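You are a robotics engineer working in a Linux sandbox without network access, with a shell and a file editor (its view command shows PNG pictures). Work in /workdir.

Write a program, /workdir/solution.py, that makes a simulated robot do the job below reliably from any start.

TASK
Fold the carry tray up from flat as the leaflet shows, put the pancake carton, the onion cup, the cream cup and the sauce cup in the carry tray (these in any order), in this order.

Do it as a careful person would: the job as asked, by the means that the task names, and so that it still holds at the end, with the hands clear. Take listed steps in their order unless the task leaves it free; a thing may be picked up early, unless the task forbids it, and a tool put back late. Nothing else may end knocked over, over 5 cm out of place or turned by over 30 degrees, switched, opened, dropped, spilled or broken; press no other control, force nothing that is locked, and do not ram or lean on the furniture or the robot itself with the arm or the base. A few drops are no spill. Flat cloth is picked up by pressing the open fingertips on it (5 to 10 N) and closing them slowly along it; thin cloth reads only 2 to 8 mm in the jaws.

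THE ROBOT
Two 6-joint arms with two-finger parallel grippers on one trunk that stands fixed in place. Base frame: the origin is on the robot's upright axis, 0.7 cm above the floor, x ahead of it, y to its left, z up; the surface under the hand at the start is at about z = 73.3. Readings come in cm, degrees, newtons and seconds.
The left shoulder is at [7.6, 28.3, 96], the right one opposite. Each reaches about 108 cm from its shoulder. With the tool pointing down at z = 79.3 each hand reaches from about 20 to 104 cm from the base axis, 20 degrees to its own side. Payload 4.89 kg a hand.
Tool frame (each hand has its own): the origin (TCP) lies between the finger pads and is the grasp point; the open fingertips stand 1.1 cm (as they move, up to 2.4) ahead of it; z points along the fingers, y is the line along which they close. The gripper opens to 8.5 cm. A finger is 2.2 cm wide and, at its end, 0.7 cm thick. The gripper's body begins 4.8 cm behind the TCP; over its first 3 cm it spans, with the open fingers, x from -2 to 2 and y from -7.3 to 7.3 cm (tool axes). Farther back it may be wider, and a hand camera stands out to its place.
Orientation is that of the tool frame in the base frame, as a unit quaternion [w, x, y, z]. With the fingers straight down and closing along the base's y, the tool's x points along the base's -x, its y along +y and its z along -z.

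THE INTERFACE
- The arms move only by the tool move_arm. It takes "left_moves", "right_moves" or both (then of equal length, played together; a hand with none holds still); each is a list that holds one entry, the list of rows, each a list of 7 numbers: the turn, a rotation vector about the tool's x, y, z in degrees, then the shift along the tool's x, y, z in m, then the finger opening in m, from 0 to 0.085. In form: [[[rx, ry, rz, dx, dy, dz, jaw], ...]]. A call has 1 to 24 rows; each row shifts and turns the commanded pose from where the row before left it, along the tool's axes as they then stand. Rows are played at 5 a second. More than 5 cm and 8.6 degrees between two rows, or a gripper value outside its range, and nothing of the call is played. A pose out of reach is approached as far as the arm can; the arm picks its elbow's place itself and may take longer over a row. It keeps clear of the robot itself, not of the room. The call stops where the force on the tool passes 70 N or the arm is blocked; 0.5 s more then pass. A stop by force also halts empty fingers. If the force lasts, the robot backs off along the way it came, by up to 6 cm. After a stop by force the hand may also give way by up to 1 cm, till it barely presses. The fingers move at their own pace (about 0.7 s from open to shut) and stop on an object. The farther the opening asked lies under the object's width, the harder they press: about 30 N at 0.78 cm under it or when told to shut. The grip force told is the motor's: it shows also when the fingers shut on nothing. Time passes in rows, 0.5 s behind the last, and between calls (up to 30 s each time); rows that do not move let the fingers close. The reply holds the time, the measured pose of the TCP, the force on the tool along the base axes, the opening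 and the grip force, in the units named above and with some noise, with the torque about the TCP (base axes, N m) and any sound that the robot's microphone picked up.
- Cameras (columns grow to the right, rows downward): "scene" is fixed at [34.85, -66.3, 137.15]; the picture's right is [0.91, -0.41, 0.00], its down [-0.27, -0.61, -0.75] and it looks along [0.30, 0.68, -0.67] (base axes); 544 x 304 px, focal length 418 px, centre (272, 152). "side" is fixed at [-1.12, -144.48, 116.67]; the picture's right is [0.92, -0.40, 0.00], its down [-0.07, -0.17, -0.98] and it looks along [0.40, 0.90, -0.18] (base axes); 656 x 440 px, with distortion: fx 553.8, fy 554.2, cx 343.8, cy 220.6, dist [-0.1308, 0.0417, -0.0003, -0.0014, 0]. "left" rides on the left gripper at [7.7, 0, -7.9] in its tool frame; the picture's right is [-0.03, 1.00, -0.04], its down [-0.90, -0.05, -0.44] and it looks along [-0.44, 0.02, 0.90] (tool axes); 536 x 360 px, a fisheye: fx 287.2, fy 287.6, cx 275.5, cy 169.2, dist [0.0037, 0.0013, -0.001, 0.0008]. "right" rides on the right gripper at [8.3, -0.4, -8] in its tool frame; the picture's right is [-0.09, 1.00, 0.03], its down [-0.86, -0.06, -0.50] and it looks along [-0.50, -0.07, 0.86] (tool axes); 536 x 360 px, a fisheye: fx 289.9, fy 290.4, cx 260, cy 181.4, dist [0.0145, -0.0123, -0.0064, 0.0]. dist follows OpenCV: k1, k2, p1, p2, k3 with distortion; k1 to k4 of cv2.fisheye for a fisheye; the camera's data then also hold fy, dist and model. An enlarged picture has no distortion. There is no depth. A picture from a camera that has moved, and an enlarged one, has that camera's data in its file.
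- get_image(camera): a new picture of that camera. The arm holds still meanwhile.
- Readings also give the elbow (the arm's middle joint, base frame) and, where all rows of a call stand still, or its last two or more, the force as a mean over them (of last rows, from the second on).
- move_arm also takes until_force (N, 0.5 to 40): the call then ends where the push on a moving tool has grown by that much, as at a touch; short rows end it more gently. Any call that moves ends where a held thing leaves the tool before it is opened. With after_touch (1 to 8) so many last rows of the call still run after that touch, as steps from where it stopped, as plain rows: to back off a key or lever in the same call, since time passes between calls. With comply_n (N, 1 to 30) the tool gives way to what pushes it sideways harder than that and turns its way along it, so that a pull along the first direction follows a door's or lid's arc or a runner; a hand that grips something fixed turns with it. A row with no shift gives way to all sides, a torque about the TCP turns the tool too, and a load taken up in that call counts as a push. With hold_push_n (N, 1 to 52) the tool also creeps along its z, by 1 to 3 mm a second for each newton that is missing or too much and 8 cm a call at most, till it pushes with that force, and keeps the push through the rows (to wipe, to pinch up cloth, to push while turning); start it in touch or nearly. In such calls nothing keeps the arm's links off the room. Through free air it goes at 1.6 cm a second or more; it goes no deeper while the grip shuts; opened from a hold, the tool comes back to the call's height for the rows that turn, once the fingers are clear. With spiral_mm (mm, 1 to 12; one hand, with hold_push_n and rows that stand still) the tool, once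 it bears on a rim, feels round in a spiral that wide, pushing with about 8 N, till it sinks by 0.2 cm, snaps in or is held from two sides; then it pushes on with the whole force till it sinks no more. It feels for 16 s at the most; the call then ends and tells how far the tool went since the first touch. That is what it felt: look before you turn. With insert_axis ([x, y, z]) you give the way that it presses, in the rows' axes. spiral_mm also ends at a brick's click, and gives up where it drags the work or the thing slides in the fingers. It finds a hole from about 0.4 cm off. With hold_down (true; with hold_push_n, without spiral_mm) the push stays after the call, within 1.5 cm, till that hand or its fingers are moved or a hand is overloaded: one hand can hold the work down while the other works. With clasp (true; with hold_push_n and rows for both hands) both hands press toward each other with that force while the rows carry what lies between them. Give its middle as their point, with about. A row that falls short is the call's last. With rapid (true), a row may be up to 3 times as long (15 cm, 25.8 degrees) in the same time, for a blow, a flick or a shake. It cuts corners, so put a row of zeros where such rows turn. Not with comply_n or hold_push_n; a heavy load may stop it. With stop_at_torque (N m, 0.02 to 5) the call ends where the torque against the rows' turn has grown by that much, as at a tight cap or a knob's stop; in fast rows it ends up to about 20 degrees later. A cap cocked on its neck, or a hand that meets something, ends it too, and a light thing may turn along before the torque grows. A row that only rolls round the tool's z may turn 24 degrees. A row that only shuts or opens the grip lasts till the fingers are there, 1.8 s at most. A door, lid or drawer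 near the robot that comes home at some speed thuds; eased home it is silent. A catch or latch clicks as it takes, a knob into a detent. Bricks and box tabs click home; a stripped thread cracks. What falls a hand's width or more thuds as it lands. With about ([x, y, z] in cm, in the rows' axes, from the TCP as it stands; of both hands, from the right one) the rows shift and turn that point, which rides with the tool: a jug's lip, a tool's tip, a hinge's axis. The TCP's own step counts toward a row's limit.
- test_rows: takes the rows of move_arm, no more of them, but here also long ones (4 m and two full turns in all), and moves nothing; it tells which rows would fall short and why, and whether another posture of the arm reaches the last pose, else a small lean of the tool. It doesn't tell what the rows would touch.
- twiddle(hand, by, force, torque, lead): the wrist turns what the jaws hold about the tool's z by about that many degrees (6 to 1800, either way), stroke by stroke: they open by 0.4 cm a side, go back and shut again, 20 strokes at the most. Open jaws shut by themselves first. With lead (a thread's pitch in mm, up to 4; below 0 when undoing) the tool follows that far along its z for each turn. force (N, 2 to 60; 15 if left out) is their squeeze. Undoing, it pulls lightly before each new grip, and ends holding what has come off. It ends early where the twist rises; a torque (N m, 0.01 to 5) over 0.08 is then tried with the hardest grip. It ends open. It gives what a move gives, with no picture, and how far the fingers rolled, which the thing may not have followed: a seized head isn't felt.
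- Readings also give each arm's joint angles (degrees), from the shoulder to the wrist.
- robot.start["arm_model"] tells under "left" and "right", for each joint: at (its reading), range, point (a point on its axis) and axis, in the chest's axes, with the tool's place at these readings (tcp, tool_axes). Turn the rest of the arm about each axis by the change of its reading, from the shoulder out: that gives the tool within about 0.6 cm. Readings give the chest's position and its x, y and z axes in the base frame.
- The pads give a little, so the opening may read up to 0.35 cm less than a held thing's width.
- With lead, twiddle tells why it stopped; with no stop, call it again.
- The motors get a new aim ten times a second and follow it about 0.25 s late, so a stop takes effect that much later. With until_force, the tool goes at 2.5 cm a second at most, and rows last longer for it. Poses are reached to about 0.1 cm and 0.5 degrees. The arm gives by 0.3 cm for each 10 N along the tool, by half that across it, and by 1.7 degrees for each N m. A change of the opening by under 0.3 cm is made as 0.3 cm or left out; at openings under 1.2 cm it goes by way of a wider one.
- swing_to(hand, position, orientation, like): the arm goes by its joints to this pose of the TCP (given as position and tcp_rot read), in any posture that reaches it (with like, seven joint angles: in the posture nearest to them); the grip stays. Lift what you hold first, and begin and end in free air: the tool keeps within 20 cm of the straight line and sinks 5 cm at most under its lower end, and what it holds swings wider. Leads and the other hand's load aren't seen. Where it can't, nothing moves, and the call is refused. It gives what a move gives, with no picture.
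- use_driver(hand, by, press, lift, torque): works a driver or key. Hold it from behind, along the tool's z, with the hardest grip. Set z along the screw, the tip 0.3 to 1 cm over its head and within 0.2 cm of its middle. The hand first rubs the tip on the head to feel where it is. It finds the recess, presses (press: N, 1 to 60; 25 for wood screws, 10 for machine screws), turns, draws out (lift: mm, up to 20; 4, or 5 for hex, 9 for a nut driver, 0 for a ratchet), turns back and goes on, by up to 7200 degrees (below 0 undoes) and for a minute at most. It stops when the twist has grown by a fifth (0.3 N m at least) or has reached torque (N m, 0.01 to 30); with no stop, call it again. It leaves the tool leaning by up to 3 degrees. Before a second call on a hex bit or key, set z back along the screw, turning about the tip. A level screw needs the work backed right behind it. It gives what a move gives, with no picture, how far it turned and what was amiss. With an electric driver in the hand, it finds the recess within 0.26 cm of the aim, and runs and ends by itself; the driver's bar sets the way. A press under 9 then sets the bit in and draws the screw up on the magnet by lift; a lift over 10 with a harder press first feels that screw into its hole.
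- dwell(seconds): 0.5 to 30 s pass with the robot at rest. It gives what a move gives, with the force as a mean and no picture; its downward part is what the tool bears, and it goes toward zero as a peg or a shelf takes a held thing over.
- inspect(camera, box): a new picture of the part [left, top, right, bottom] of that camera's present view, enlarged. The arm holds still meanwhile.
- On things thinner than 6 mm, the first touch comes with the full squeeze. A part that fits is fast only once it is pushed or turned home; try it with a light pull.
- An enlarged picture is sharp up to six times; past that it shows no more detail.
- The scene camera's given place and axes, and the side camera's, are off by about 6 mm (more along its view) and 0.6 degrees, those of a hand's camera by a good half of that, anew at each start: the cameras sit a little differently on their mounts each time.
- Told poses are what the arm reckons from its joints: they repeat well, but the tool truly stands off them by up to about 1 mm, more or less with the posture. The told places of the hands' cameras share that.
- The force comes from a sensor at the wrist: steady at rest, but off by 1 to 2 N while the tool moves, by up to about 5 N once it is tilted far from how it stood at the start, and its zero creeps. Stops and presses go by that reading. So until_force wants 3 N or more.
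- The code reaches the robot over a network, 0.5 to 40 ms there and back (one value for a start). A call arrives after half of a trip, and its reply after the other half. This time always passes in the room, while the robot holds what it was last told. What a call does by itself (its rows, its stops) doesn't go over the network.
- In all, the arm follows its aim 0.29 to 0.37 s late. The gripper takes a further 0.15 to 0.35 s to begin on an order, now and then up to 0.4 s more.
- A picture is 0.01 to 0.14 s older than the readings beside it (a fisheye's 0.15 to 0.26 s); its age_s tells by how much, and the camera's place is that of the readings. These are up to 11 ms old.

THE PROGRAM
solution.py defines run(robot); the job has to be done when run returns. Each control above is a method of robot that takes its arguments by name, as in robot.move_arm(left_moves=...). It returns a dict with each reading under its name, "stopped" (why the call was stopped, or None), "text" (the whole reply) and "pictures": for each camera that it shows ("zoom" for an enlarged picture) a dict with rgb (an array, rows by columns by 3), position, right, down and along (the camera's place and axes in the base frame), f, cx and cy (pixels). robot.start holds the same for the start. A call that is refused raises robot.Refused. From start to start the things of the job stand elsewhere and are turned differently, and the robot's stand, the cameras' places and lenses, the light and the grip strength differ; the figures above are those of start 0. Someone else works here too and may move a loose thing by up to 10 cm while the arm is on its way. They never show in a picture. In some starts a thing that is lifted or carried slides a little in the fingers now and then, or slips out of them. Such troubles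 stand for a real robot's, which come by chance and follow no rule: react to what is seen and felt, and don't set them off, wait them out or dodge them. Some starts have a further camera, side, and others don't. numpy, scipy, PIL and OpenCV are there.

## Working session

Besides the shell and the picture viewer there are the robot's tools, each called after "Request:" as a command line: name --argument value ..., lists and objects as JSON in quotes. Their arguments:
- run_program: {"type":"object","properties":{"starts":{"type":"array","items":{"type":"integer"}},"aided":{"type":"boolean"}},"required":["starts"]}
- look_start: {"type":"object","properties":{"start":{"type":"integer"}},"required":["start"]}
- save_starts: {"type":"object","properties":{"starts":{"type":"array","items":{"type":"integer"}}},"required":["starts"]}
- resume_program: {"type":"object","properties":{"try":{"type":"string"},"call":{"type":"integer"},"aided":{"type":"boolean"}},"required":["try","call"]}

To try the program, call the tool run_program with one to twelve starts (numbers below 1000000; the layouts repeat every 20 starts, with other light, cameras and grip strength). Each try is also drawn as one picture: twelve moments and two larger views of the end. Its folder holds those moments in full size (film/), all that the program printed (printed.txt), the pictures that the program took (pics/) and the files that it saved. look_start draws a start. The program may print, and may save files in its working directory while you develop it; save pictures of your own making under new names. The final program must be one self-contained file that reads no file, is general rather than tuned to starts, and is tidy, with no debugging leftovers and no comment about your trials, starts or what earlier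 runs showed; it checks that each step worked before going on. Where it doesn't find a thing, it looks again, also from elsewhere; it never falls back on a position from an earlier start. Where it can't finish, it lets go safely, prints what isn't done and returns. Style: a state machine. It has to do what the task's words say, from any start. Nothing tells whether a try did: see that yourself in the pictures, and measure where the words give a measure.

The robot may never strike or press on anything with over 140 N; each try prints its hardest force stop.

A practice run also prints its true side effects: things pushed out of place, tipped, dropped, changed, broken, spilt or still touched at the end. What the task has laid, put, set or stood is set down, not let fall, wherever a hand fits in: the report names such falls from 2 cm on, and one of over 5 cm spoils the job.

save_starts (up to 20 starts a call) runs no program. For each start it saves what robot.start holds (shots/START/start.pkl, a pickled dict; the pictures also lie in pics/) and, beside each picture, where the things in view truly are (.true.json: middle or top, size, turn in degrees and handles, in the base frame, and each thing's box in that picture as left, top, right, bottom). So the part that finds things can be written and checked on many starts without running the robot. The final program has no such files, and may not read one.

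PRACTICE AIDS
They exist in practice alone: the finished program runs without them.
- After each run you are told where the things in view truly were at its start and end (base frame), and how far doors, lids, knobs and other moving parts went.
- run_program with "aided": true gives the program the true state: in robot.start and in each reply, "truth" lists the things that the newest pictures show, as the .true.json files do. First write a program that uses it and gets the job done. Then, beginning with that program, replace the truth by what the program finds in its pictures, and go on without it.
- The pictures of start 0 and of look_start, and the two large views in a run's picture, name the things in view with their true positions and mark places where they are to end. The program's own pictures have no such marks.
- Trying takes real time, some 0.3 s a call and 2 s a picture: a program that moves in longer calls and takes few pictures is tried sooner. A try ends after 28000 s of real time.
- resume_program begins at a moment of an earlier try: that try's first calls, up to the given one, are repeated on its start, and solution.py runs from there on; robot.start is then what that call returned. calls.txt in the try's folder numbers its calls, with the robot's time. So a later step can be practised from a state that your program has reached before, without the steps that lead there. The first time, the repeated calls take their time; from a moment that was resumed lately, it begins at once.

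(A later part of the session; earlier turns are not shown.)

```bash
cd /workdir && cat dev/job.py
```

```text
class Bench:
    """Moves the hands about the tray and keeps track of where things are."""

    def __init__(self, robot):
        self.arms = Arms(robot)
        self.mounts = {hand: np.zeros(6) for hand in SIDE}
        self.tray = Tray(WORKPLACE)
        self.unsure = []  # for each part that is being folded, the angles that it may have

    def tip(self, hand):
        p, R = self.arms.pose(hand)
        return self.tray.local(p + TIP * R[:, 2])

    def push(self, hand):
        return self.arms.force(hand) @ self.tray.axes

    def go_over(self, hand, pose, height=TRAVEL):
        """Up to the height, across, and down to the pose."""
        level = self.tray.centre[2] + height + TIP
        (p, R), (q, S, jaw) = self.arms.aim[hand], pose
        path = [self.arms.shifted(hand, UP * max(0, level - p[2]))]
        above = q + UP * max(0, level - q[2])
        if Rotation.from_matrix(R.T @ S).magnitude() > 2:
            path.append(((path[0][0] + above) / 2, self.tray.axes @ DOWN, jaw))
        self.arms.travel(hand, path + [(above, S, jaw), pose])

    def park(self, hand):
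        pose = self.tray.pose([-2, 30 * SIDE[hand], 24], DOWN, WIDE)
        if np.linalg.norm(self.arms.aim[hand][0] - pose[0]) > 2:
            self.go_over(hand, pose)

    def view(self, hand, pose=None):
        """A picture from this hand, taken at the pose if one is given."""
        if pose:
            self.go_over(hand, pose)
        picture = self.arms.robot.get_image(camera=hand)['pictures'][hand]
        return View(picture, self.mounts[hand], self.arms.blinds(hand))

    def find_blank(self):
        views = []
        for x, y in ((44, 22), (60, 32), (34, 32)):
            views += [self.view(hand, (np.array([x, e * y, WORKPLACE[2] + 34]), DOWN, WIDE)) for hand, e in SIDE.items()]
            tray = Tray(WORKPLACE)
            search(tray, views, range(-88, 90, 4), 40, 1.2)
            doubts = dict(x=2, y=2, z=1, yaw=5, a=0.5, b=0.7, h=0.2)
            if fit(tray, views, doubts, (2, 1, 0.6), list(self.mounts.values())) > 0.6:
                self.tray = tray
                return
        raise StepFailed('the flat tray is not in sight')

    def measure_blank(self):
        """Feels the blank's height, then fits its place and sizes and the cameras' mounts to several views."""
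        arms, tray, views = self.arms, self.tray, []
        self.park('right')
        self.go_over('left', tray.pose([0, 0, 2.5], DOWN))
        if not arms.feel('left', [tray.pose([0, 0, -2], DOWN)], 0.2):
            raise StepFailed('the blank was not felt')
        arms.move('left', [arms.shifted('left', -0.2 * UP)], rest=3)
        tray.centre[2] += self.tip('left')[2] - CARD
        for hand, e in SIDE.items():
            for p, R in (([0, 0, 14], rot('z', 40 * e) @ DOWN), ([-3, 0, 26], DOWN), ([0, e * 12, 19], crosswise(e))):
                views.append(self.view(hand, tray.pose(p, R, WIDE)))
            self.park(hand)
        doubts = dict(x=2, y=2, yaw=5, a=1, b=1, h=0.5)
        fit(tray, views, doubts, (1.5, 0.7, 0.3, 0.3), list(self.mounts.values()))
        if min(view.support(tray, 0.3) for view in views) < 15:
            raise StepFailed('the views of the blank do not agree')

    def track(self, view, loose):
        """Fits the tray and its folds to the view; a loose tray may have been moved far."""
        tray, known = self.tray, self.tray.values

        def doubts():
            return dict(x=0.5, y=0.5, yaw=2) | {key: 4 for key, angle in tray.folds.items() if abs(angle) > 5}

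        if loose:
            search(tray, [view], range(-30, 31, 3), 13, 0.6)
        fit(tray, [view], doubts(), (1.2, 0.5))
        for options in self.unsure:
            tray.update(max(options, key=lambda folds: view.support(tray.update(folds), 0.25) + 2 * (folds is options[0])))
        if fit(tray, [view], doubts(), (0.6, 0.3)) < 0.55:
            tray.update(known)
            raise StepFailed('the tray does not look as it should')

    def expect(self, *parts):
        """Takes each part's first set of angles as the likeliest until a look tells which it has."""
        self.unsure = parts
        for options in parts:
            self.tray.update(options[0])

    def look(self, hand, loose=False):
        """Looks at the tray from above this hand's end."""
        e = SIDE[hand]
        self.track(self.view(hand, self.tray.pose([0, e * (self.tray.b + 2), 19], crosswise(e), WIDE)), loose)

    def overview(self, hand):
        """Looks at the whole tray with no hand on it; returns the view."""
        self.park(OTHER[hand])
        for p in ([-1, 0, 22], [-7, 0, 30], [-3, 10 * SIDE[hand], 28]):
            view = self.view(hand, self.tray.pose(p, DOWN, WIDE))
            with suppress(StepFailed):
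                self.track(view, True)
                return view
        raise StepFailed('the tray is not in sight')

    def spot(self, name, view):
        """The named item as the view shows it, or None."""
        kind, ink = ITEMS[name]
        eye, axes = view.frame()
        ahead = eye + axes[:, 2] * (self.tray.centre[2] - eye[2]) / axes[2, 2]
        item = kind.spot(ink, view, ahead)
        return item if item and item.refine([view]) else None


class Folder:
    """Folds the card: one hand holds its floor down while the other works."""

    def __init__(self, bench):
        self.bench, self.arms, self.tray = bench, bench.arms, bench.tray
        self.holder = None

    def hold(self, hand, across=True):
        """Presses the floor down, unless this hand does so already, and looks with the other."""
        bench, tray, e = self.bench, self.tray, SIDE[hand]
        if self.holder == hand:
            return
        if self.holder:
            self.let_go()
        if e * bench.tip(OTHER[hand])[1] > -tray.b:
            bench.look(OTHER[hand], loose=True)
        if across:
            R, at, y = rot('x', -12 * e) @ crosswise(e), (HALF_FINGER, 0, TIP), e * (tray.b - 3.2)
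        else:
            R, at, y = rot('x', -22 * e) @ DOWN, (0, 0.7 * e, TIP), e * 4.5
        bench.go_over(hand, tray.pose([0, y, tray.h + 1], R, 0, at))
        meant = bench.tip(hand) * [1, 1, 0] + 0.5 * UP
        if not self.arms.feel(hand, [tray.pose([0, y, -1], R, 0, at)]) or bench.tip(hand)[2] > 1.2:
            raise StepFailed('the floor of the tray was not felt')
        self.holder = hand
        self.bear_down(0, 10)
        self.brace([0, -3 * e * across, 0])
        bench.look(OTHER[hand], loose=True)
        if np.linalg.norm(bench.tip(hand) - meant) > 1.2:
            raise StepFailed('the tray is not held where it should be')

    def bear_down(self, shift, rest):
        arms, hand = self.arms, self.holder
        axis = [float(v) for v in -UP @ arms.aim[hand][1]]
        arms.move(hand, [arms.shifted(hand, shift)], 0.25, rest, hold_push_n=48, hold_down=True, insert_axis=axis)

    def brace(self, force):
        """Makes the holding hand push the tray sideways with this force."""
        self.bear_down((self.arms.force(self.holder) + self.tray.axes @ force) * [1, 1, 0] / 33, 6)

    def let_go(self):
        arms, hand, self.holder = self.arms, self.holder, None
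        arms.sync(hand)
        arms.move(hand, [arms.shifted(hand, 3.5 * UP)], 0.5, rest=1)
        arms.sync(hand)

    def pry(self, hand, at, edge, outward, force):
        """Presses a fingertip on a flat flap's cut edge and lifts it by friction; tells whether it rose.

        at(u, z) is the pose with the fingertip u beyond the hinge and z over the table.
        """
        arms, bench = self.arms, self.bench
        bench.go_over(hand, at(edge + 0.9, 0.6))
        radius, z = edge - 0.35, -0.15
        arms.move(hand, [at(edge + 0.9, z), at(radius, z)], 0.25, rest=3)
        while True:
            push = bench.push(hand)
            z += np.clip((push[2] - 4) / 25, -0.15, 0.1)
            if push @ outward > 6:
                break
            if radius < edge - 1:
                arms.move(hand, [at(edge + 0.9, 0.6)], 0.5)
                return False
            radius -= 0.2
            arms.move(hand, [at(radius, z)], 0.2, rest=3)
        # An arm that pulls toward the robot gives way more, and upward.
        missing, pull = force - push @ outward, max(0, self.tray.axes[0] @ outward)
        radius -= missing / (27 - 7 * pull)
        z -= 0.01 * missing * pull
        arc = [(radius + np.interp(t, [24, 48], [0, 0.15 * (1 - pull)]), t) for t in range(8, 57, 8)]
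        arms.move(hand, [at(radius, z)] * 2 + [at(r * cs(t), r * sn(t)) for r, t in arc], rest=1)
        risen = np.linalg.norm(bench.push(hand)) > 2.2
        arms.move(hand, [at(edge + 0.8, 4)], 1)
        return risen

    def fold_over(self, hand, at, edge, under, top, seconds):
        """Comes in `under` cm below a risen flap's edge, folds it to the angle `top` and keeps it there to set."""
        if self.bench.tip(hand)[2] > 8:
            self.bench.go_over(hand, at(edge + 0.8, 4))
        path = [at(edge + 0.8, 0.6)] * 2
        path += [at(edge * cs(t) + 0.15, max(0.7, edge * sn(t) - np.interp(t, [30, 90], [under, 1.05])))
                 for t in range(30, 91, 10)]
        r = edge - 1.2
        path += [at(r * cs(t) + 0.15 * sn(t), 0.15 + r * sn(t) - 0.15 * cs(t)) for t in np.arange(top, 94, -7)[::-1]]
        self.arms.move(hand, path, 0.8, rest=3)
        self.arms.dwell(seconds)

    def long_wall(self, hand, s):
        bench, tray, e = self.bench, self.tray, SIDE[hand]

        def at(u, z, y=-e):
            return tray.pose([s * (tray.a + u), y, z], DOWN, 0, (s * HALF_FINGER, 0, TIP))

        top = 152 + 2 * s
        for force in (20, 22, 24, 22, 26):
            if tray.folds['wall', s] < 15:
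                self.brace([11 * s, 0, 0])
                if not self.pry(hand, at, tray.h, [s, 0, 0], force):
                    bench.expect([wall_at(s, t) for t in (0, 25)])
                    bench.look(hand)
                    continue
            self.brace([5 * s, 0, 0])
            bench.expect([wall_at(s, t) for t in (87, 0, 25, *range(60, 105, 3))])
            self.fold_over(hand, partial(at, y=5.5 * e), tray.h, 1.9, top, 10)
            self.arms.move(hand, [at(2.5, 4, 5.5 * e)], 1, rest=2)
            bench.look(hand)
            if tray.folds['wall', s] > 80:
                return
            top += 3
        raise StepFailed('a long wall does not stand')

    def ears(self, hand):
        tray, e = self.tray, SIDE[hand]
        self.bench.expect(*[[{('ear', s, e): t} for t in (tray.folds['ear', s, e], 85, *range(-48, 30, 3))] for s in (1, -1)])
        self.bench.look(hand)
        for _ in range(3):
            angles = {s: tray.folds['ear', s, e] for s in (1, -1) if tray.folds['ear', s, e] < 55}
            if not angles:
                return
            self.bench.expect(*[[{('ear', s, e): t} for t in (85, *range(-48, 30, 3))] for s in angles])
            for s, angle in angles.items():
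                self.ear(hand, s, angle)
            self.bench.look(hand)
        raise StepFailed('an ear does not stay in')

    def ear(self, hand, s, angle):
        arms, tray, e = self.arms, self.tray, SIDE[hand]
        hinge = np.array([s * (tray.a + 0.28), e * (tray.b - 0.35)])

        def at(t):
            along, normal = np.array([-s * sn(t), e * cs(t)]), np.array([s * cs(t), e * sn(t)])
            return tray.pose([*hinge + 4 * along + normal * (0.15 + np.abs(normal) @ [HALF_FINGER, 0.9]), 1.6], DOWN)

        self.bench.go_over(hand, at(min(angle, -10) - 15))
        arms.move(hand, [at(t) for t in np.linspace(-14, 145, 12)], rest=3)
        arms.dwell(6)
        arms.move(hand, [at(t) for t in np.linspace(130, 55, 6)], rest=1)

    def room_for_crease(self, hand):
        """Points of the table that the finger sweeps beyond an end flap."""
        tray = self.tray
        return tray.world([(x, SIDE[hand] * (tray.b + 2 * tray.h + u), 0)
                           for x in np.linspace(-1.9, 1.9, 7) for u in np.linspace(0.4, 3.5, 6)])

    def crease(self, hand):
        """Bends an end flap's inner wall up, so that the jaws can take it."""
        bench, tray, e = self.bench, self.tray, SIDE[hand]
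        edge = tray.h - 0.2

        def at(u, z):
            return tray.pose([0, e * (tray.b + tray.h + RIM + u), z], crosswise(e), 0, (-HALF_FINGER, 0, TIP))

        for force in (15, 17, 19, 21):
            if tray.folds['inner', e] < 12 and not self.pry(hand, at, edge, [0, e, 0], force):
                bench.expect([end_at(e, 0, 0, t) for t in (0, 22)])
            else:
                bench.expect([end_at(e, 0, 0, t) for t in (54, 0, *range(22, 90, 4))])
                self.fold_over(hand, at, edge, 0.8, 111, 3)
                self.arms.move(hand, [at(edge + 0.5, 3.5)], 1, rest=1)
            bench.look(hand)
            if tray.folds['inner', e] > 42:
                return
        raise StepFailed('an end flap does not bend up')

    def lift_end(self, hand):
        """Takes the inner wall and pulls the outer wall off the table with it."""
        arms, bench, tray, e = self.arms, self.bench, self.tray, SIDE[hand]

        def at(outer, inner, jaw):
            u = (tray.h + RIM) * cs(outer) + (tray.h - 2) * cs(outer + inner)
            z = (tray.h + RIM) * sn(outer) + (tray.h - 2) * sn(outer + inner) + CARD / 2
            return tray.pose([0, e * (tray.b + u), z], rot('x', e * (outer + inner - 90)) @ DOWN, jaw)

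        bench.go_over(hand, at(0, 70, 5))
        arms.move(hand, [at(0, 70, 0)], rest=2)
        bench.expect([end_at(e, t, 0, 54) for t in (28, *range(0, 60, 4))])
        arms.move(hand, [at(t, 68 - t * 0.27, 0) for t in range(10, 61, 10)], 0.6, rest=2)
        arms.move(hand, [arms.shifted(hand, 0, WIDE)], rest=2)
        arms.travel(hand, [tray.pose([0, e * (tray.b + 7), 11.5], DOWN, WIDE)], 1)
        bench.look(hand)
        if tray.folds['outer', e] < 17:
            raise StepFailed('an end wall does not rise')

    def roll_end(self, hand):
        """Stands an end wall up, rolls it over the ears and presses its tabs into the floor."""
        arms, bench, tray, e = self.arms, self.bench, self.tray, SIDE[hand]
        h, x = tray.h, np.copysign(4.3, e * tray.yaw)

        def at(v, z, jaw=0, tilt=0):
            """The inner finger's pad v within the outer wall's hinge."""
            return tray.pose([x, e * (tray.b - v), z], rot('x', -e * tilt) @ DOWN, jaw, (0, -e * jaw / 2, reach(jaw)))

        def arc(t):
            v = 0.11 + 3.6 * sn(t) - 0.15 * cs(t) - np.interp(t, [70, 100], [0.8, 0])
            return v, h + 0.79 + 3.6 * cs(t) + 0.15 * sn(t)

        bench.go_over(hand, at(-h - 3.5, 1.2, tilt=20))
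        bench.expect([end_at(e, 90, 92, 88)]
                     + [end_at(e, t, *bend) for t in range(24, 80, 5) for bend in ((0, 54), (20, 85))])
        arms.move(hand, [at(-h - 1, 1.4, tilt=20), at(-3.8, h - 2, tilt=10), at(-1.8, h - 1.4)], 0.6, rest=2)
        arms.dwell(6)
        arms.move(hand, [at(-1.8, h), at(-0.9, h + 1.2), at(*arc(55)), at(*arc(70)), at(3.2, h + 1.3)], 0.6, rest=2)
< truncated lines 319-327 >
...verview(hand)
        if tray.folds['outer', e] < 82 or not (seated or arms.clicks >= clicks + 2):
            raise StepFailed('the tabs of an end wall are not in')

    def press_tabs(self, hand, x):
        """Presses on the end wall that the other hand pinches; tells whether it sank to its seat."""
        arms, bench, tray, e = self.arms, self.bench, self.tray, -SIDE[hand]

        def way(tilt):
            R = rot('x', tilt * e) @ crosswise(-e)
            return [tray.pose(p, R) for p in ([0, -4 * e, 10], [x, e * (tray.b - 3), 9],
                                              [x, e * (tray.b - 0.6), tray.h + 1.4], [x, e * (tray.b - 0.6), tray.h])]

        def press(force):
            for _ in range(8):
                if bench.push(hand)[2] > force:
                    break
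                arms.move(hand, [arms.shifted(hand, -0.35 * UP)], 0.2, rest=3)

        self.let_go()
        path = next((way(tilt) for tilt in (25, 30) if arms.reaches(hand, way(tilt))), way(36))
        arms.travel(hand, path[:3], 2)
        arms.move(hand, path[3:], 0.3, rest=2)
        press(30)
        arms.move(OTHER[hand], [arms.shifted(OTHER[hand], 0, 2.0)], rest=2)
        press(32)
        arms.dwell(2)
        seated = bench.push(hand)[2] > 25 and abs(bench.tip(hand)[2] - tray.h) < 0.25
        arms.move(hand, [arms.shifted(hand, 5 * UP)], 0.6)
        arms.travel(hand, path[:1])
        return seated


def wall_at(s, angle):
    """The fold angles of a long wall, whose ears lag behind as it rises."""
    return {('wall', s): angle, ('ear', s, 1): -0.2 * angle, ('ear', s, -1): -0.2 * angle}


def end_at(e, outer, rim, inner):
    return {('outer', e): outer, ('rim', e): rim, ('inner', e): inner}


class Loader:
    """Finds the items, takes them gently and sets them down."""

    def __init__(self, bench):
        self.bench, self.arms, self.tray = bench, bench.arms, bench.tray
        self.items = {}  # where each item was last seen
        self.origin = None

    def note(self, view, names=ITEMS):
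        """Looks for the named items in the view; returns the names of those found."""
        found = {name: item for name in names if (item := self.bench.spot(name, view))}
        self.items.update(found)
        return set(found)

    def survey(self, hand):
        self.bench.park(hand)
        return self.note(self.bench.view(hand))

    def hand_for(self, name):
        return 'left' if self.tray.local(self.items[name].centre)[1] > 0 else 'right'

    def in_tray(self, name):
        return np.all(np.abs(self.tray.local(self.items[name].centre)[:2]) < [self.tray.a - 1.5, self.tray.b - 2])

    def seek(self, name):
        """Looks for the item from over where it was last seen, then from other places."""
        places = [(x, y) for x in (-6, -22, 8) for y in (30, -30)] + [(-4, 0), (-8, 45), (-8, -45)]
        if name in self.items:
            places.insert(0, self.tray.local(self.items.pop(name).centre)[:2] - [5, 0])
        for x, y in places:
            hand = 'left' if y > 0 else 'right'
            pose = self.tray.pose([x, y, 28], DOWN, WIDE)
            self.bench.park(OTHER[hand])
            if self.arms.reaches(hand, [pose]) and name in self.note(self.bench.view(hand, pose)):
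                return
        raise StepFailed(f'the {name} is not in sight')

    def slot(self, name):
        """Where the item is to stand in the tray, and whether it is gripped across the tray."""
        tray, carton = self.tray, self.items['pancake carton']
        radius = max(item.b for item in self.items.values() if isinstance(item, Cup))
        spare = 2 * (tray.a - 0.15 - carton.b - radius)
        gap = np.clip((spare - 2.1) / 2, 0.4, 1.0)
        front = -tray.a + 0.15 + max(2.1, (spare - gap) / 2 + 0.4) + carton.b
        back = front + carton.b + gap + radius
        return {'onion cup': ([front, carton.a + 0.5, CARD], True), 'pancake carton': ([front, -radius - 0.5, CARD], True),
                'cream cup': ([back, radius + 1.2, CARD], False), 'sauce cup': ([back, -radius - 1.2, CARD], False)}[name]

    def grip_turn(self, name, wanted):
        """The turn of the hand, near the one wanted, at which the fingers have room beside the item."""
        item = self.items[name]
        others = [self.tray] + [other for other in self.items.values() if other is not item]

        def merit(yaw):
            fingers = [(x, s * (item.b + y), 0) for x in (-1.1, 1.1) for y in (1, 2.6) for s in (1, -1)]
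            room = min(other.clearance(item.centre + np.array(fingers) @ rot('z', yaw).T) for other in others)
            return min(room, 2) - abs(yaw - wanted) / 200

        if isinstance(item, Carton):
            return wanted + (item.yaw - wanted + 90) % 180 - 90
        return max(wanted + np.arange(-90, 91, 15), key=merit)

    def take(self, name):
        """Grips the item, just firmly enough; returns the hand."""
        arms, bench, hand = self.arms, self.bench, self.hand_for(name)
        wanted, views = self.tray.yaw / 2 - 30 * SIDE[hand], []
        for _ in range(6):
            item = self.items[name]
            item.yaw = self.grip_turn(name, wanted)
            height = item.h + 1 if views else TRAVEL + 2
            bench.go_over(hand, item.pose([0, 0, height], DOWN, WIDE), min(height, TRAVEL))
            view = bench.view(hand)
            if not self.note(view, [name]):
                raise StepFailed(f'the {name} is no longer where it was')
            views = views + [view] if np.linalg.norm(self.items[name].centre - item.centre) < 0.7 else []
            if len(views) == 2:
                break
        item = self.items[name]
        if len(views) < 2 or not item.refine(views):
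            raise StepFailed(f'the {name} does not keep its place')
        item.yaw = self.grip_turn(name, wanted)
        width = 2 * item.b
        jaw, at = min(WIDE, width + 2), (0, 0, reach(width))
        arms.travel(hand, [item.pose([0, 0, item.h + 0.8], DOWN, jaw, at)])
        if arms.feel(hand, [item.pose([0, 0, GRIP], DOWN, jaw, at)], force=4):
            raise StepFailed(f'the fingers met something beside the {name}')
        self.origin = arms.aim[hand]
        for jaw in width + np.arange(0.62, -1, -0.31):
            arms.move(hand, [arms.shifted(hand, 0, jaw)], rest=2)
            if arms.squeeze(hand) > 5:
                arms.carrier = hand
                return hand
        raise StepFailed(f'the {name} is not between the fingers')

    def lower(self, pose, depth):
        """Lowers what is carried till it touches, `depth` past the pose at most; returns its height over the pose."""
        arms, hand = self.arms, self.arms.carrier
        if arms.squeeze(hand) < 1.5:
            raise StepFailed('the load slipped from the fingers')
        for _ in range(3):
            arms.feel(hand, [(pose[0] - depth * UP, pose[1], arms.jaw[hand])], 0.3, force=3)
            height = arms.pose(hand)[0][2] - pose[0][2]
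            if height < 0.4:
                break
        return height

    def release(self):
        arms, hand, self.arms.carrier = self.arms, self.arms.carrier, None
        arms.move(hand, [arms.shifted(hand, 0, arms.width(hand) + 0.9)], rest=2)
        arms.move(hand, [arms.shifted(hand, 6 * UP)], 0.7)

    def set_aside(self, shift=np.zeros(3), height=TRAVEL):
        """Sets what is carried on the table, this far from where it was taken."""
        hand, (p, R) = self.arms.carrier, self.origin
        self.bench.go_over(hand, (p + shift + 1.2 * UP, R, self.arms.jaw[hand]), height)
        self.lower((p + shift, R), 0.6)
        self.release()

    def clear(self, hand, room):
        """Moves any item a little aside that stands on the given points of the table."""
        for _ in range(4):
            name = next((name for name in self.survey(hand) if self.items[name].clearance(room) < 0.4), None)
            if not name:
                return
            self.take(name)
            item = self.items[name]
            outline = item.solids()[0]
            others = [other for other in self.items.values() if other is not item]

            def merit(shift):
                gaps = [other.clearance(outline + shift) for other in others]
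                gaps += [item.clearance(other.solids()[0] - shift) for other in others]
                return 3 * min(item.clearance(room - shift), 1.5) + min(gaps + [4]) - 0.1 * np.linalg.norm(shift)

            shifts = [self.tray.axes @ [far * cs(t), SIDE[hand] * far * sn(t), 0]
                      for far in (2, 3, 4, 5, 6) for t in range(0, 181, 15)]
            self.set_aside(max(shifts, key=merit), GRIP + 1)
        raise StepFailed('an item stays in the way of an end flap')

    def stow(self, name):
        """Carries the item over the wall and sets it down in its slot."""
        arms, bench, tray, hand = self.arms, self.bench, self.tray, self.arms.carrier
        slot, across = self.slot(name)

        def at(lift):
            R = crosswise(SIDE[hand]) if across else DOWN
            return tray.pose(slot + (GRIP + lift) * UP, R, arms.jaw[hand], (0, 0, reach(arms.width(hand))))

        lift = tray.h + 1.5
        arms.move(hand, [arms.shifted(hand, 2 * UP)], 0.5)
        bench.go_over(hand, at(lift), GRIP + lift)
        known = tray.values
        bench.track(bench.view(hand), loose=False)
        moved = np.hypot(tray.values['x'] - known['x'], tray.values['y'] - known['y'])
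        tray.update(known)
        if moved > 0.6:
            raise StepFailed('the tray has moved')
        if self.lower(at(0), 0.8) > 1.6:
            raise StepFailed(f'the {name} met something on its way into the tray')
        self.release()
        self.items[name].centre = tray.world([*slot[:2], 0])


class State(Enum):
    FIND_BLANK = auto()
    LONG_WALL = auto()
    EARS = auto()
    CREASE = auto()
    LIFT_END = auto()
    ROLL_END = auto()
    FETCH = auto()
    STOW = auto()
    CHECK = auto()
    DONE = auto()


class Job:
    """The state machine. Each state checks its own result and names the next; a failed one is tried again."""

    TRIES = 5

    def __init__(self, robot):
        self.bench = Bench(robot)
        self.folder = self.loader = None
        self.walls, self.ear_ends, self.ends = [1, -1], ['right', 'left'], ['left', 'right']
        self.waiting = list(ITEMS)

    def run(self):
        state, failures = State.FIND_BLANK, Counter()
        while state is not State.DONE:
            try:
                state = getattr(self, state.name.lower())()
                self.bench.expect()
            except (StepFailed, self.bench.arms.robot.Refused) as problem:
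                print(f'{state.name}: {problem}')
                failures[state, self.undone()] += 1
                self.back_off()
                if failures[state, self.undone()] >= self.TRIES:
                    print('Not done:', self.undone())
                    break
                state = {State.STOW: State.FETCH, State.CHECK: State.FETCH}.get(state, state)
        for hand in SIDE:
            with suppress(StepFailed, self.bench.arms.robot.Refused):
                self.bench.park(hand)

    def undone(self):
        steps = ['folding up the long walls'] * bool(self.walls) + [f'folding in the {end} ears' for end in self.ear_ends]
        steps += [f'locking the {end} end wall' for end in self.ends]
        return ', '.join(steps + [f'putting the {name} in the tray' for name in self.waiting])

    def back_off(self):
        """Sets down what is carried, takes both hands off the work and looks how the tray stands."""
        arms, bench = self.bench.arms, self.bench
        calmly = suppress(StepFailed, arms.robot.Refused)
        if arms.carrier and arms.squeeze(arms.carrier) > 1.5:
            with calmly:
                self.loader.set_aside()
        arms.carrier, holder = None, self.folder and self.folder.holder
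        for hand in sorted(SIDE, key=lambda each: each == holder):
            with calmly:
                if hand == holder:
                    self.folder.let_go()
                elif arms.width(hand) > 0.15:
                    arms.move(hand, [arms.shifted(hand, 0, arms.width(hand) + 1)], rest=2)
                arms.move(hand, [arms.shifted(hand, UP * max(0, TRAVEL - bench.tip(hand)[2]))], 1, rest=2)
                arms.sync(hand)
        if self.folder:
            with calmly:
                bench.overview(min(SIDE, key=lambda hand: SIDE[hand] * bench.tip(hand)[1]))

    def find_blank(self):
        self.bench.find_blank()
        self.bench.measure_blank()
        self.folder, self.loader = Folder(self.bench), Loader(self.bench)
        return State.LONG_WALL

    def long_wall(self):
        self.folder.hold('left', across=False)
        self.folder.long_wall('right', self.walls[0])
        self.walls.pop(0)
        return State.LONG_WALL if self.walls else State.EARS

    def ears(self):
        self.folder.hold(OTHER[self.ear_ends[0]])
        self.folder.ears(self.ear_ends[0])
        self.ear_ends.pop(0)
        return State.EARS if self.ear_ends else State.CREASE

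    def crease(self):
        hand = self.ends[0]
        room = self.folder.room_for_crease(hand)
        if any(self.loader.items[name].clearance(room) < 0.4 for name in self.loader.survey(hand)):
            if self.folder.holder:
                self.folder.let_go()
            self.loader.clear(hand, room)
        self.folder.hold(OTHER[hand])
        self.folder.crease(hand)
        return State.LIFT_END

    def lift_end(self):
        self.folder.hold(OTHER[self.ends[0]])
        if self.bench.tray.folds['outer', SIDE[self.ends[0]]] < 17:
            self.folder.lift_end(self.ends[0])
        return State.ROLL_END

    def roll_end(self):
        self.folder.hold(OTHER[self.ends[0]])
        self.folder.roll_end(self.ends[0])
        self.ends.pop(0)
        return State.CREASE if self.ends else State.FETCH

    def fetch(self):
        loader, name = self.loader, self.waiting[0]
        for unseen in ITEMS.keys() - loader.items.keys() - {name}:
            if unseen not in loader.items:
                loader.seek(unseen)
        loader.seek(name)
        if loader.in_tray(name):
            return State.CHECK
        self.bench.park(OTHER[loader.hand_for(name)])
        loader.take(name)
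        return State.STOW

    def stow(self):
        self.loader.stow(self.waiting[0])
        return State.CHECK

    def check(self):
        name = self.waiting[0]
        hand = min(SIDE, key=lambda each: SIDE[each] * self.bench.tip(each)[1])
        if name not in self.loader.note(self.bench.overview(hand)):
            self.loader.seek(name)
        if not self.loader.in_tray(name):
            raise StepFailed(f'the {name} is not in the tray')
        self.waiting = [each for each in ITEMS if not self.loader.in_tray(each)]
        return State.FETCH if self.waiting else State.DONE


def run(robot):
    Job(robot).run()
```

```bash
cd /workdir && sed -n 312,332p dev/job.py; cat dev/see.py
```

```text
        bench.go_over(hand, at(-h - 3.5, 1.2, tilt=20))
        bench.expect([end_at(e, 90, 92, 88)]
                     + [end_at(e, t, *bend) for t in range(24, 80, 5) for bend in ((0, 54), (20, 85))])
        arms.move(hand, [at(-h - 1, 1.4, tilt=20), at(-3.8, h - 2, tilt=10), at(-1.8, h - 1.4)], 0.6, rest=2)
        arms.dwell(6)
        arms.move(hand, [at(-1.8, h), at(-0.9, h + 1.2), at(*arc(55)), at(*arc(70)), at(3.2, h + 1.3)], 0.6, rest=2)
        arms.move(hand, [at(3.2, h + 1.3, jaw) for jaw in np.linspace(1.2, 5.2, 11)], rest=3)
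        arms.move(hand, [at(*arc(t), 5.2) for t in range(90, 141, 10)], 0.5, rest=2)
        clicks, (v, z) = arms.clicks, arc(140)
        arms.move(hand, [at(v, z, jaw) for jaw in np.linspace(4.8, v + 0.4, 6)], rest=3)
        for jaw, z in ((2.2, 1.7), (1.5, 1.3), (0.9, 1.2)):
            arms.move(hand, [at(jaw - 0.12, z, jaw)], 0.3, rest=6)
        seated = self.press_tabs(OTHER[hand], -x)
        arms.move(hand, [arms.shifted(hand, 7 * UP)], 0.8)
        bench.overview(hand)
        if tray.folds['outer', e] < 82 or not (seated or arms.clicks >= clicks + 2):
            raise StepFailed('the tabs of an end wall are not in')

    def press_tabs(self, hand, x):
        """Presses on the end wall that the other hand pinches; tells whether it sank to its seat."""


class Shape:
    """A thing on the table: the middle of its foot, its turn, its half sizes a, b along its x, y, and its height h.

    `ink` weighs the logarithms of red, green and blue so that the sum falls at the thing's outline.
    """

    def __init__(self, ink, centre, yaw, a, b, h):
        self.ink, self.centre, self.yaw, self.a, self.b, self.h = ink, np.array(centre, float), yaw, a, b, h
        self.folds = {}

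    @property
    def axes(self):
        return rot('z', self.yaw)

    @property
    def values(self):
        return dict(zip('xyz', self.centre), yaw=self.yaw, a=self.a, b=self.b, h=self.h) | self.folds

    def update(self, values):
        values = self.values | values
        self.centre = np.array([values.pop(key) for key in 'xyz'])
        self.yaw, self.a, self.b, self.h = (values.pop(key) for key in ('yaw', 'a', 'b', 'h'))
        self.folds = values
        return self

    def world(self, p):
        return self.centre + np.asarray(p, float) @ self.axes.T

    def local(self, p):
        return (np.asarray(p, float) - self.centre) @ self.axes

    def pose(self, p, R, jaw=0.0, at=(0, 0, TIP)):
        """The hand's pose that brings its point `at` to this thing's point p."""
        R = self.axes @ R
        return self.world(p) - R @ np.array(at, float), R, jaw

    def clearance(self, points):
        """The least level distance of the points from this thing."""
        return np.linalg.norm(np.maximum(np.abs(self.local(points)[:, :2]) - [self.a, self.b], 0), axis=1).min()


class Tray(Shape):
    """The card with its fold angles. Its x runs to the back wall, its y to the left end."""

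    def __init__(self, centre):
        super().__init__((1, -1, 0), centre, 0.0, 7.5, 10.0, 5.1)
        self.folds = {(part, s): 0.0 for s in (1, -1) for part in ('wall', 'outer', 'rim', 'inner')}
        self.folds.update({('ear', s, e): 0.0 for s in (1, -1) for e in (1, -1)})

    def solids(self):
        """The corners of each panel."""
        a, b, h, solids = self.a, self.b, self.h, []

        def panel(origin, across, along, corners):
            middle = origin + np.array(corners) @ [across, along]
            half = np.cross(across, along) * CARD / 2
            solids.append(self.world(np.vstack([middle + half, middle - half]) + UP * CARD / 2))

        def strip(near, far, length, start=0.0):
            return [(-near, start), (near, start), (far, length), (-far, length)]

        ex, ey, _ = np.eye(3)
        panel(-b * ey, ex, ey, strip(a, a, 2 * b))
        for s in (1, -1):
            t = self.folds['wall', s]
            rise, inward = s * cs(t) * ex + sn(t) * UP, -s * sn(t) * ex + cs(t) * UP
            panel(s * a * ex, ey, rise, strip(b - 0.35, b - 0.35, h))
            for e in (1, -1):
                t, tip = self.folds['ear', s, e], a - 0.35
                panel(s * a * ex + e * (b - 0.35) * ey, rise, e * cs(t) * ey + sn(t) * inward,
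                      [(0.35, 0), (h - 0.2, 0), (h - 0.5, 0.65 * tip), (h - 1.8, tip), (0.7, tip), (0.35, tip - 0.4)])
        for e in (1, -1):
            origin, t = e * b * ey, 0
            for part, near, far, length in (('outer', a + 0.15, a + 0.15, h), ('rim', a - 0.25, a - 0.25, RIM),
                                            ('inner', a - 0.25, a - 0.5, h - 0.2)):
                t += self.folds[part, e]
                along = e * cs(t) * ey + sn(t) * UP
                panel(origin, ex, along, strip(near, far, length))
                origin = origin + length * along
            for s in (1, -1):
                panel(origin + s * 0.53 * a * ex, ex, along, strip(0.18 * a, 0.16 * a, 0.3, -0.5))
        return solids


class Carton(Shape):
    """A box whose x runs along its length."""

    @classmethod
    def spot(cls, ink, view, around):
        """The likeliest carton in the view, roughly, or None."""
        step = 0.25
        grid = level_grid(around + 3 * UP, 32, step)
        rgb = view.colours(grid)
        tone = np.log(rgb) @ ink
        mask = (tone > np.nanmedian(tone) + 0.55) & (rgb[..., 0] > 0.6 * np.nanmedian(rgb[..., 0]))
        mask = ndimage.binary_fill_holes(ndimage.binary_closing(ndimage.binary_opening(mask), iterations=2))
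        blobs, count = ndimage.label(mask)
        sizes = np.bincount(blobs.ravel())[1:] * step ** 2
        if not count or np.abs(sizes - 65).min() > 38:
            return None
        points = grid[blobs == 1 + np.argmin(np.abs(sizes - 65))]
        middle, (length, width), yaw = cv2.minAreaRect(points[:, :2].astype(np.float32))
        return cls(ink, [*middle, around[2]], yaw + 90 * (width > length), 4.4, 2.7, 4.0)

    def solids(self):
        return [self.world(list(product((-self.a, self.a), (-self.b, self.b), (0, self.h))))]

    def refine(self, views):
        """Fits the carton to the views; tells whether they show it."""
        share = fit(self, views, dict(x=2, y=2, yaw=20, a=0.3, b=0.2, h=0.15), (1.6, 1.0, 0.5, 0.3))
        return share > 0.5 and 3.5 < self.a < 5.5 and 2.1 < self.b < 3.4


class Cup(Shape):
    """A cup of radius b, known by the white label within the coloured rim of its lid."""

    LABEL = 0.815

    @classmethod
    def spot(cls, ink, view, around):
        """The likeliest cup in the view, roughly, or None."""
        step, height, best, found = 0.2, 3.4, 0.13, None
        grid = level_grid(around + height * UP, 32, step)
        rgb = view.colours(grid)
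        tone = np.log(rgb) @ ink
        label = np.log(cv2.blur(np.nan_to_num(rgb, nan=1), (11, 11)))
        white = label @ [-1, 0, 1] > np.nanmedian(np.log(rgb) @ [-1, 0, 1]) - 0.45

        def ring(radius):
            return np.sort([np.roll(tone, np.rint(np.array([cs(t), sn(t)]) * radius / step).astype(int), (0, 1))
                            for t in range(0, 360, 30)], axis=0)

        level = np.where(white, np.minimum(label @ ink, ring(3.3)[7]), np.nan)
        for radius in (1.9, 2.1, 2.3):
            score = np.nan_to_num(level - ring(radius)[-3])
            if score.max() > best:
                best = score.max()
                found = cls(ink, grid.reshape(-1, 3)[score.argmax()] - height * UP, 0.0, 0.0, radius + 0.25, height)
        return found

    def solids(self):
        radius = self.LABEL * self.b
        return [self.world([(radius * cs(t), radius * sn(t), self.h) for t in range(0, 360, 15)])]

    def refine(self, views):
        """Fits the cup to the views; tells whether they show it."""
        return fit(self, views, dict(x=1, y=1, b=0.3, h=0.2), (0.6, 0.3, 0.3)) > 0.6 and 1.9 < self.b < 2.9

    def clearance(self, points):
        return np.linalg.norm(self.local(points)[:, :2], axis=1).min() - self.b


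class View:
    """A picture of a hand camera; `mount` holds that camera's shift and turn off its told place."""

    def __init__(self, picture, mount, blinds):
        self.picture, self.mount = picture, mount
        self.rgb = cv2.GaussianBlur(picture['rgb'].astype(np.float32), (0, 0), 0.7) + 2
        hidden = np.zeros(self.rgb.shape[:2], np.uint8)
        for corners in blinds:
            cv2.fillConvexPoly(hidden, cv2.convexHull(self.pixels(corners).astype(np.int32)), 1)
        self.rgb[hidden > 0] = np.nan

    def frame(self):
        axes = np.array([self.picture[key] for key in ('right', 'down', 'along')]).T
        turn = Rotation.from_rotvec(self.mount[3:], degrees=True).as_matrix()
        return self.picture['position'] + axes @ self.mount[:3], axes @ turn

    def rays(self, points):
        eye, axes = self.frame()
        return unit((points - eye) @ axes)

    def pixels(self, points):
        rays, lens = self.rays(points), self.picture
        angle = np.arccos(np.clip(rays[..., 2:], -0.2, 1))
        angle = angle * np.polyval([*lens['dist'][::-1], 1], angle ** 2)
        return unit(rays[..., :2]) * angle * [lens['f'], lens['fy']] + [lens['cx'], lens['cy']]

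    def colours(self, grid):
        """The colours seen toward a grid of points; NaN where the picture does not show them."""
        return cv2.remap(self.rgb, self.pixels(grid).astype(np.float32), None, cv2.INTER_LINEAR,
                         borderValue=(np.nan,) * 3)

    def outline(self, shape):
        """Points on the shape's outline: their weights on its corners, their casts on the table, their normals."""
        solids, eye = shape.solids(), self.frame()[0]
        sight = np.vstack(solids) - eye
        cast = eye + sight * (shape.centre[2] - eye[2]) / sight[:, 2:]
        first, hulls, weights, normals = 0, [], [], []
        for solid in solids:
            flat = cast[first:first + len(solid), :2].astype(np.float32)
            hull = first + cv2.convexHull(flat, returnPoints=False)[:, 0]
            first += len(solid)
            sides = cast[np.roll(hull, -1)] - cast[hull]
            outward = unit(np.cross(sides, UP))
            hulls.append((cast[hull], outward))
            for i, j, side, normal in zip(hull, np.roll(hull, -1), sides, outward):
                count = int(np.linalg.norm(side) / 0.5 + 0.3)
                for t in (np.arange(count) + 0.5) / max(count, 1):
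                    weights.append(np.bincount([i, j], [1 - t, t], len(cast)))
                    normals.append(normal)
        weights, normals = np.reshape(weights, (-1, len(cast))), np.reshape(normals, (-1, 3))
        points, free = weights @ cast, np.ones(len(weights), bool)
        for gap, (corners, outward) in product((0.05, 0.3, 0.6), hulls):
            free &= ((points + gap * normals) @ outward.T - (corners * outward).sum(1)).max(1) > 0
        return weights[free], points[free], normals[free]

    def support(self, shape, gap):
        """How well the picture bears out the shape's outline, give or take `gap`."""
        _, points, normals = self.outline(shape)
        inside, outside = np.log(self.colours(np.array([points - gap * normals, points + gap * normals]))) @ shape.ink
        return votes(inside, outside)

    def edges(self, shape, span):
        """Finds the thing's edge within `span` of the shape's outline.

        Returns the weights of the points found, the planes of sight that they lie in, and the number looked for.
        """
        weights, points, normals = self.outline(shape)
        if len(points) < 8:
            return weights[:0], normals[:0], 0
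        half, offsets, along = 7, np.arange(-span - 0.6, span + 0.61, 0.05), np.cross(UP, normals)
        grid = points[:, None] + offsets[:, None] * normals[:, None]
        rgb = np.mean([self.colours(grid + shift * along[:, None]) for shift in (-0.15, 0, 0.15)], 0)
        shown = np.isfinite(rgb).all((1, 2))
        if shown.sum() < 8:
            return weights[:0], normals[:0], 0
        weights, points, normals, along, rgb = (each[shown] for each in (weights, points, normals, along, rgb))
        tone = np.log(rgb) @ shape.ink
        low = np.median(ndimage.uniform_filter1d(tone, half).min(1))
        share = np.clip((tone - low) / max(np.median(tone[:, :half]) - low, 0.15), -0.1, 1.1)
        drop = ndimage.correlate1d(share, np.r_[np.ones(half), 0, -np.ones(half)] / half)
        best = np.argmax(np.where(np.abs(offsets) <= span, drop - 0.05 * np.abs(offsets), -2), 1)[:, None]
        rows, near = np.arange(len(best))[:, None], best + np.arange(-4, 5)
        found = (drop[rows, best][:, 0] > 0.33) & (share[rows, best + np.arange(4, 10)].mean(1) < 0.6)
        slope = np.maximum(-np.gradient(share * np.sqrt(rgb[..., 1]), axis=1), 0)[rows, near] ** 2 + 1e-9
        spots = points + normals * ((slope * offsets[near]).sum(1) / slope.sum(1) + 0.04)[:, None]
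        planes = unit(np.cross(self.rays(spots), along @ self.frame()[1]))
        self.debug = points, spots, found  #DEV
        return weights[found], planes[found], len(found)


def level_grid(centre, radius, step):
    line = np.arange(-radius, radius + step / 2, step)
    return centre + np.stack(np.meshgrid(line, line, [0], indexing='ij'), -1)[:, :, 0]


def votes(inside, outside):
    """Counts for each pair of tones that falls as at an edge, and against each that does not."""
    return np.nansum(np.clip((inside - outside) / 0.16, 0, 1) - 0.4, 0)


def search(shape, views, turns, radius, gap):
    """Shifts the shape by up to `radius`, and turns it, to where the views bear its outline out clearly best."""
    step, start, best = 0.4, shape.values, (-np.inf, {})
    grid = level_grid(shape.centre, radius + 40, step)
    tones = [(np.log(view.colours(grid)) @ shape.ink).astype(np.float32).ravel() for view in views]
    count = int(radius / step)
    shifts = np.array(list(product(range(-count, count + 1), repeat=2)))
    for turn in turns:
        shape.yaw = start['yaw'] + turn
        score = 8.0 * (turn == 0) * (np.abs(shifts).max(1) == 0)
        for view, tone in zip(views, tones):
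            _, points, normals = view.outline(shape)
            cells = [np.rint((points + side * normals - grid[0, 0]) / step).astype(int) @ [len(grid), 1, 0]
                     for side in (-gap, gap)]
            score += votes(*(tone.take(each[:, None] + shifts @ [len(grid), 1], mode='clip') for each in cells))
        if score.max() > best[0]:
            x, y = shape.centre[:2] + step * shifts[score.argmax()]
            best = score.max(), dict(x=x, y=y, yaw=shape.yaw)
    shape.update(best[1])


def fit(shape, views, doubts, spans, mounts=()):
    """Fits the shape's values named in `doubts`, and the given camera mounts, to the edges seen.

    Returns the share of the outline that agrees with the pictures.
    """
    prior = np.array([shape.values[key] for key in doubts] + [0.0] * 6 * len(mounts))
    scale = np.array(list(doubts.values()) + [0.4] * 6 * len(mounts))
    x = np.concatenate([np.zeros(len(doubts)), *mounts]) / scale

    def misses(x):
        values = prior + x * scale
        shape.update(dict(zip(doubts, values)))
        for mount, value in zip(mounts, values[len(doubts):].reshape(-1, 6)):
            mount[:] = value
        corners = np.vstack(shape.solids())
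        return np.concatenate([view.picture['f'] * (view.rays(weights @ corners) * planes).sum(1)
                               for view, (weights, planes, _) in zip(views, edges)])

    for span in spans:
        edges = [view.edges(shape, span) for view in views]
        for soft in (8 * span, 4 * span, 2 * span):
            miss = misses(x)
            slopes = np.array([(misses(x + 1e-4 * each) - miss) / 1e-4 for each in np.eye(len(x))])
            weighted = slopes / (1 + (miss / soft) ** 2) / 4
            x = x - np.linalg.solve(weighted @ slopes.T + np.eye(len(x)), weighted @ miss + x)
        miss = misses(x)
    fit.miss = miss; fit.share = (np.abs(miss) < 6 * span).sum() / max(sum(count for _, _, count in edges), 20)  #DEV
    return (np.abs(miss) < 6 * spans[-1]).sum() / max(sum(count for _, _, count in edges), 20)


ITEMS = {'onion cup': (Cup, (-1.0, 1.0, 0.0)), 'pancake carton': (Carton, (0.3, 0.7, -1.0)),
         'cream cup': (Cup, (0.45, 0.45, -0.9)), 'sauce cup': (Cup, (0.75, -1.4, 0.65))}
```

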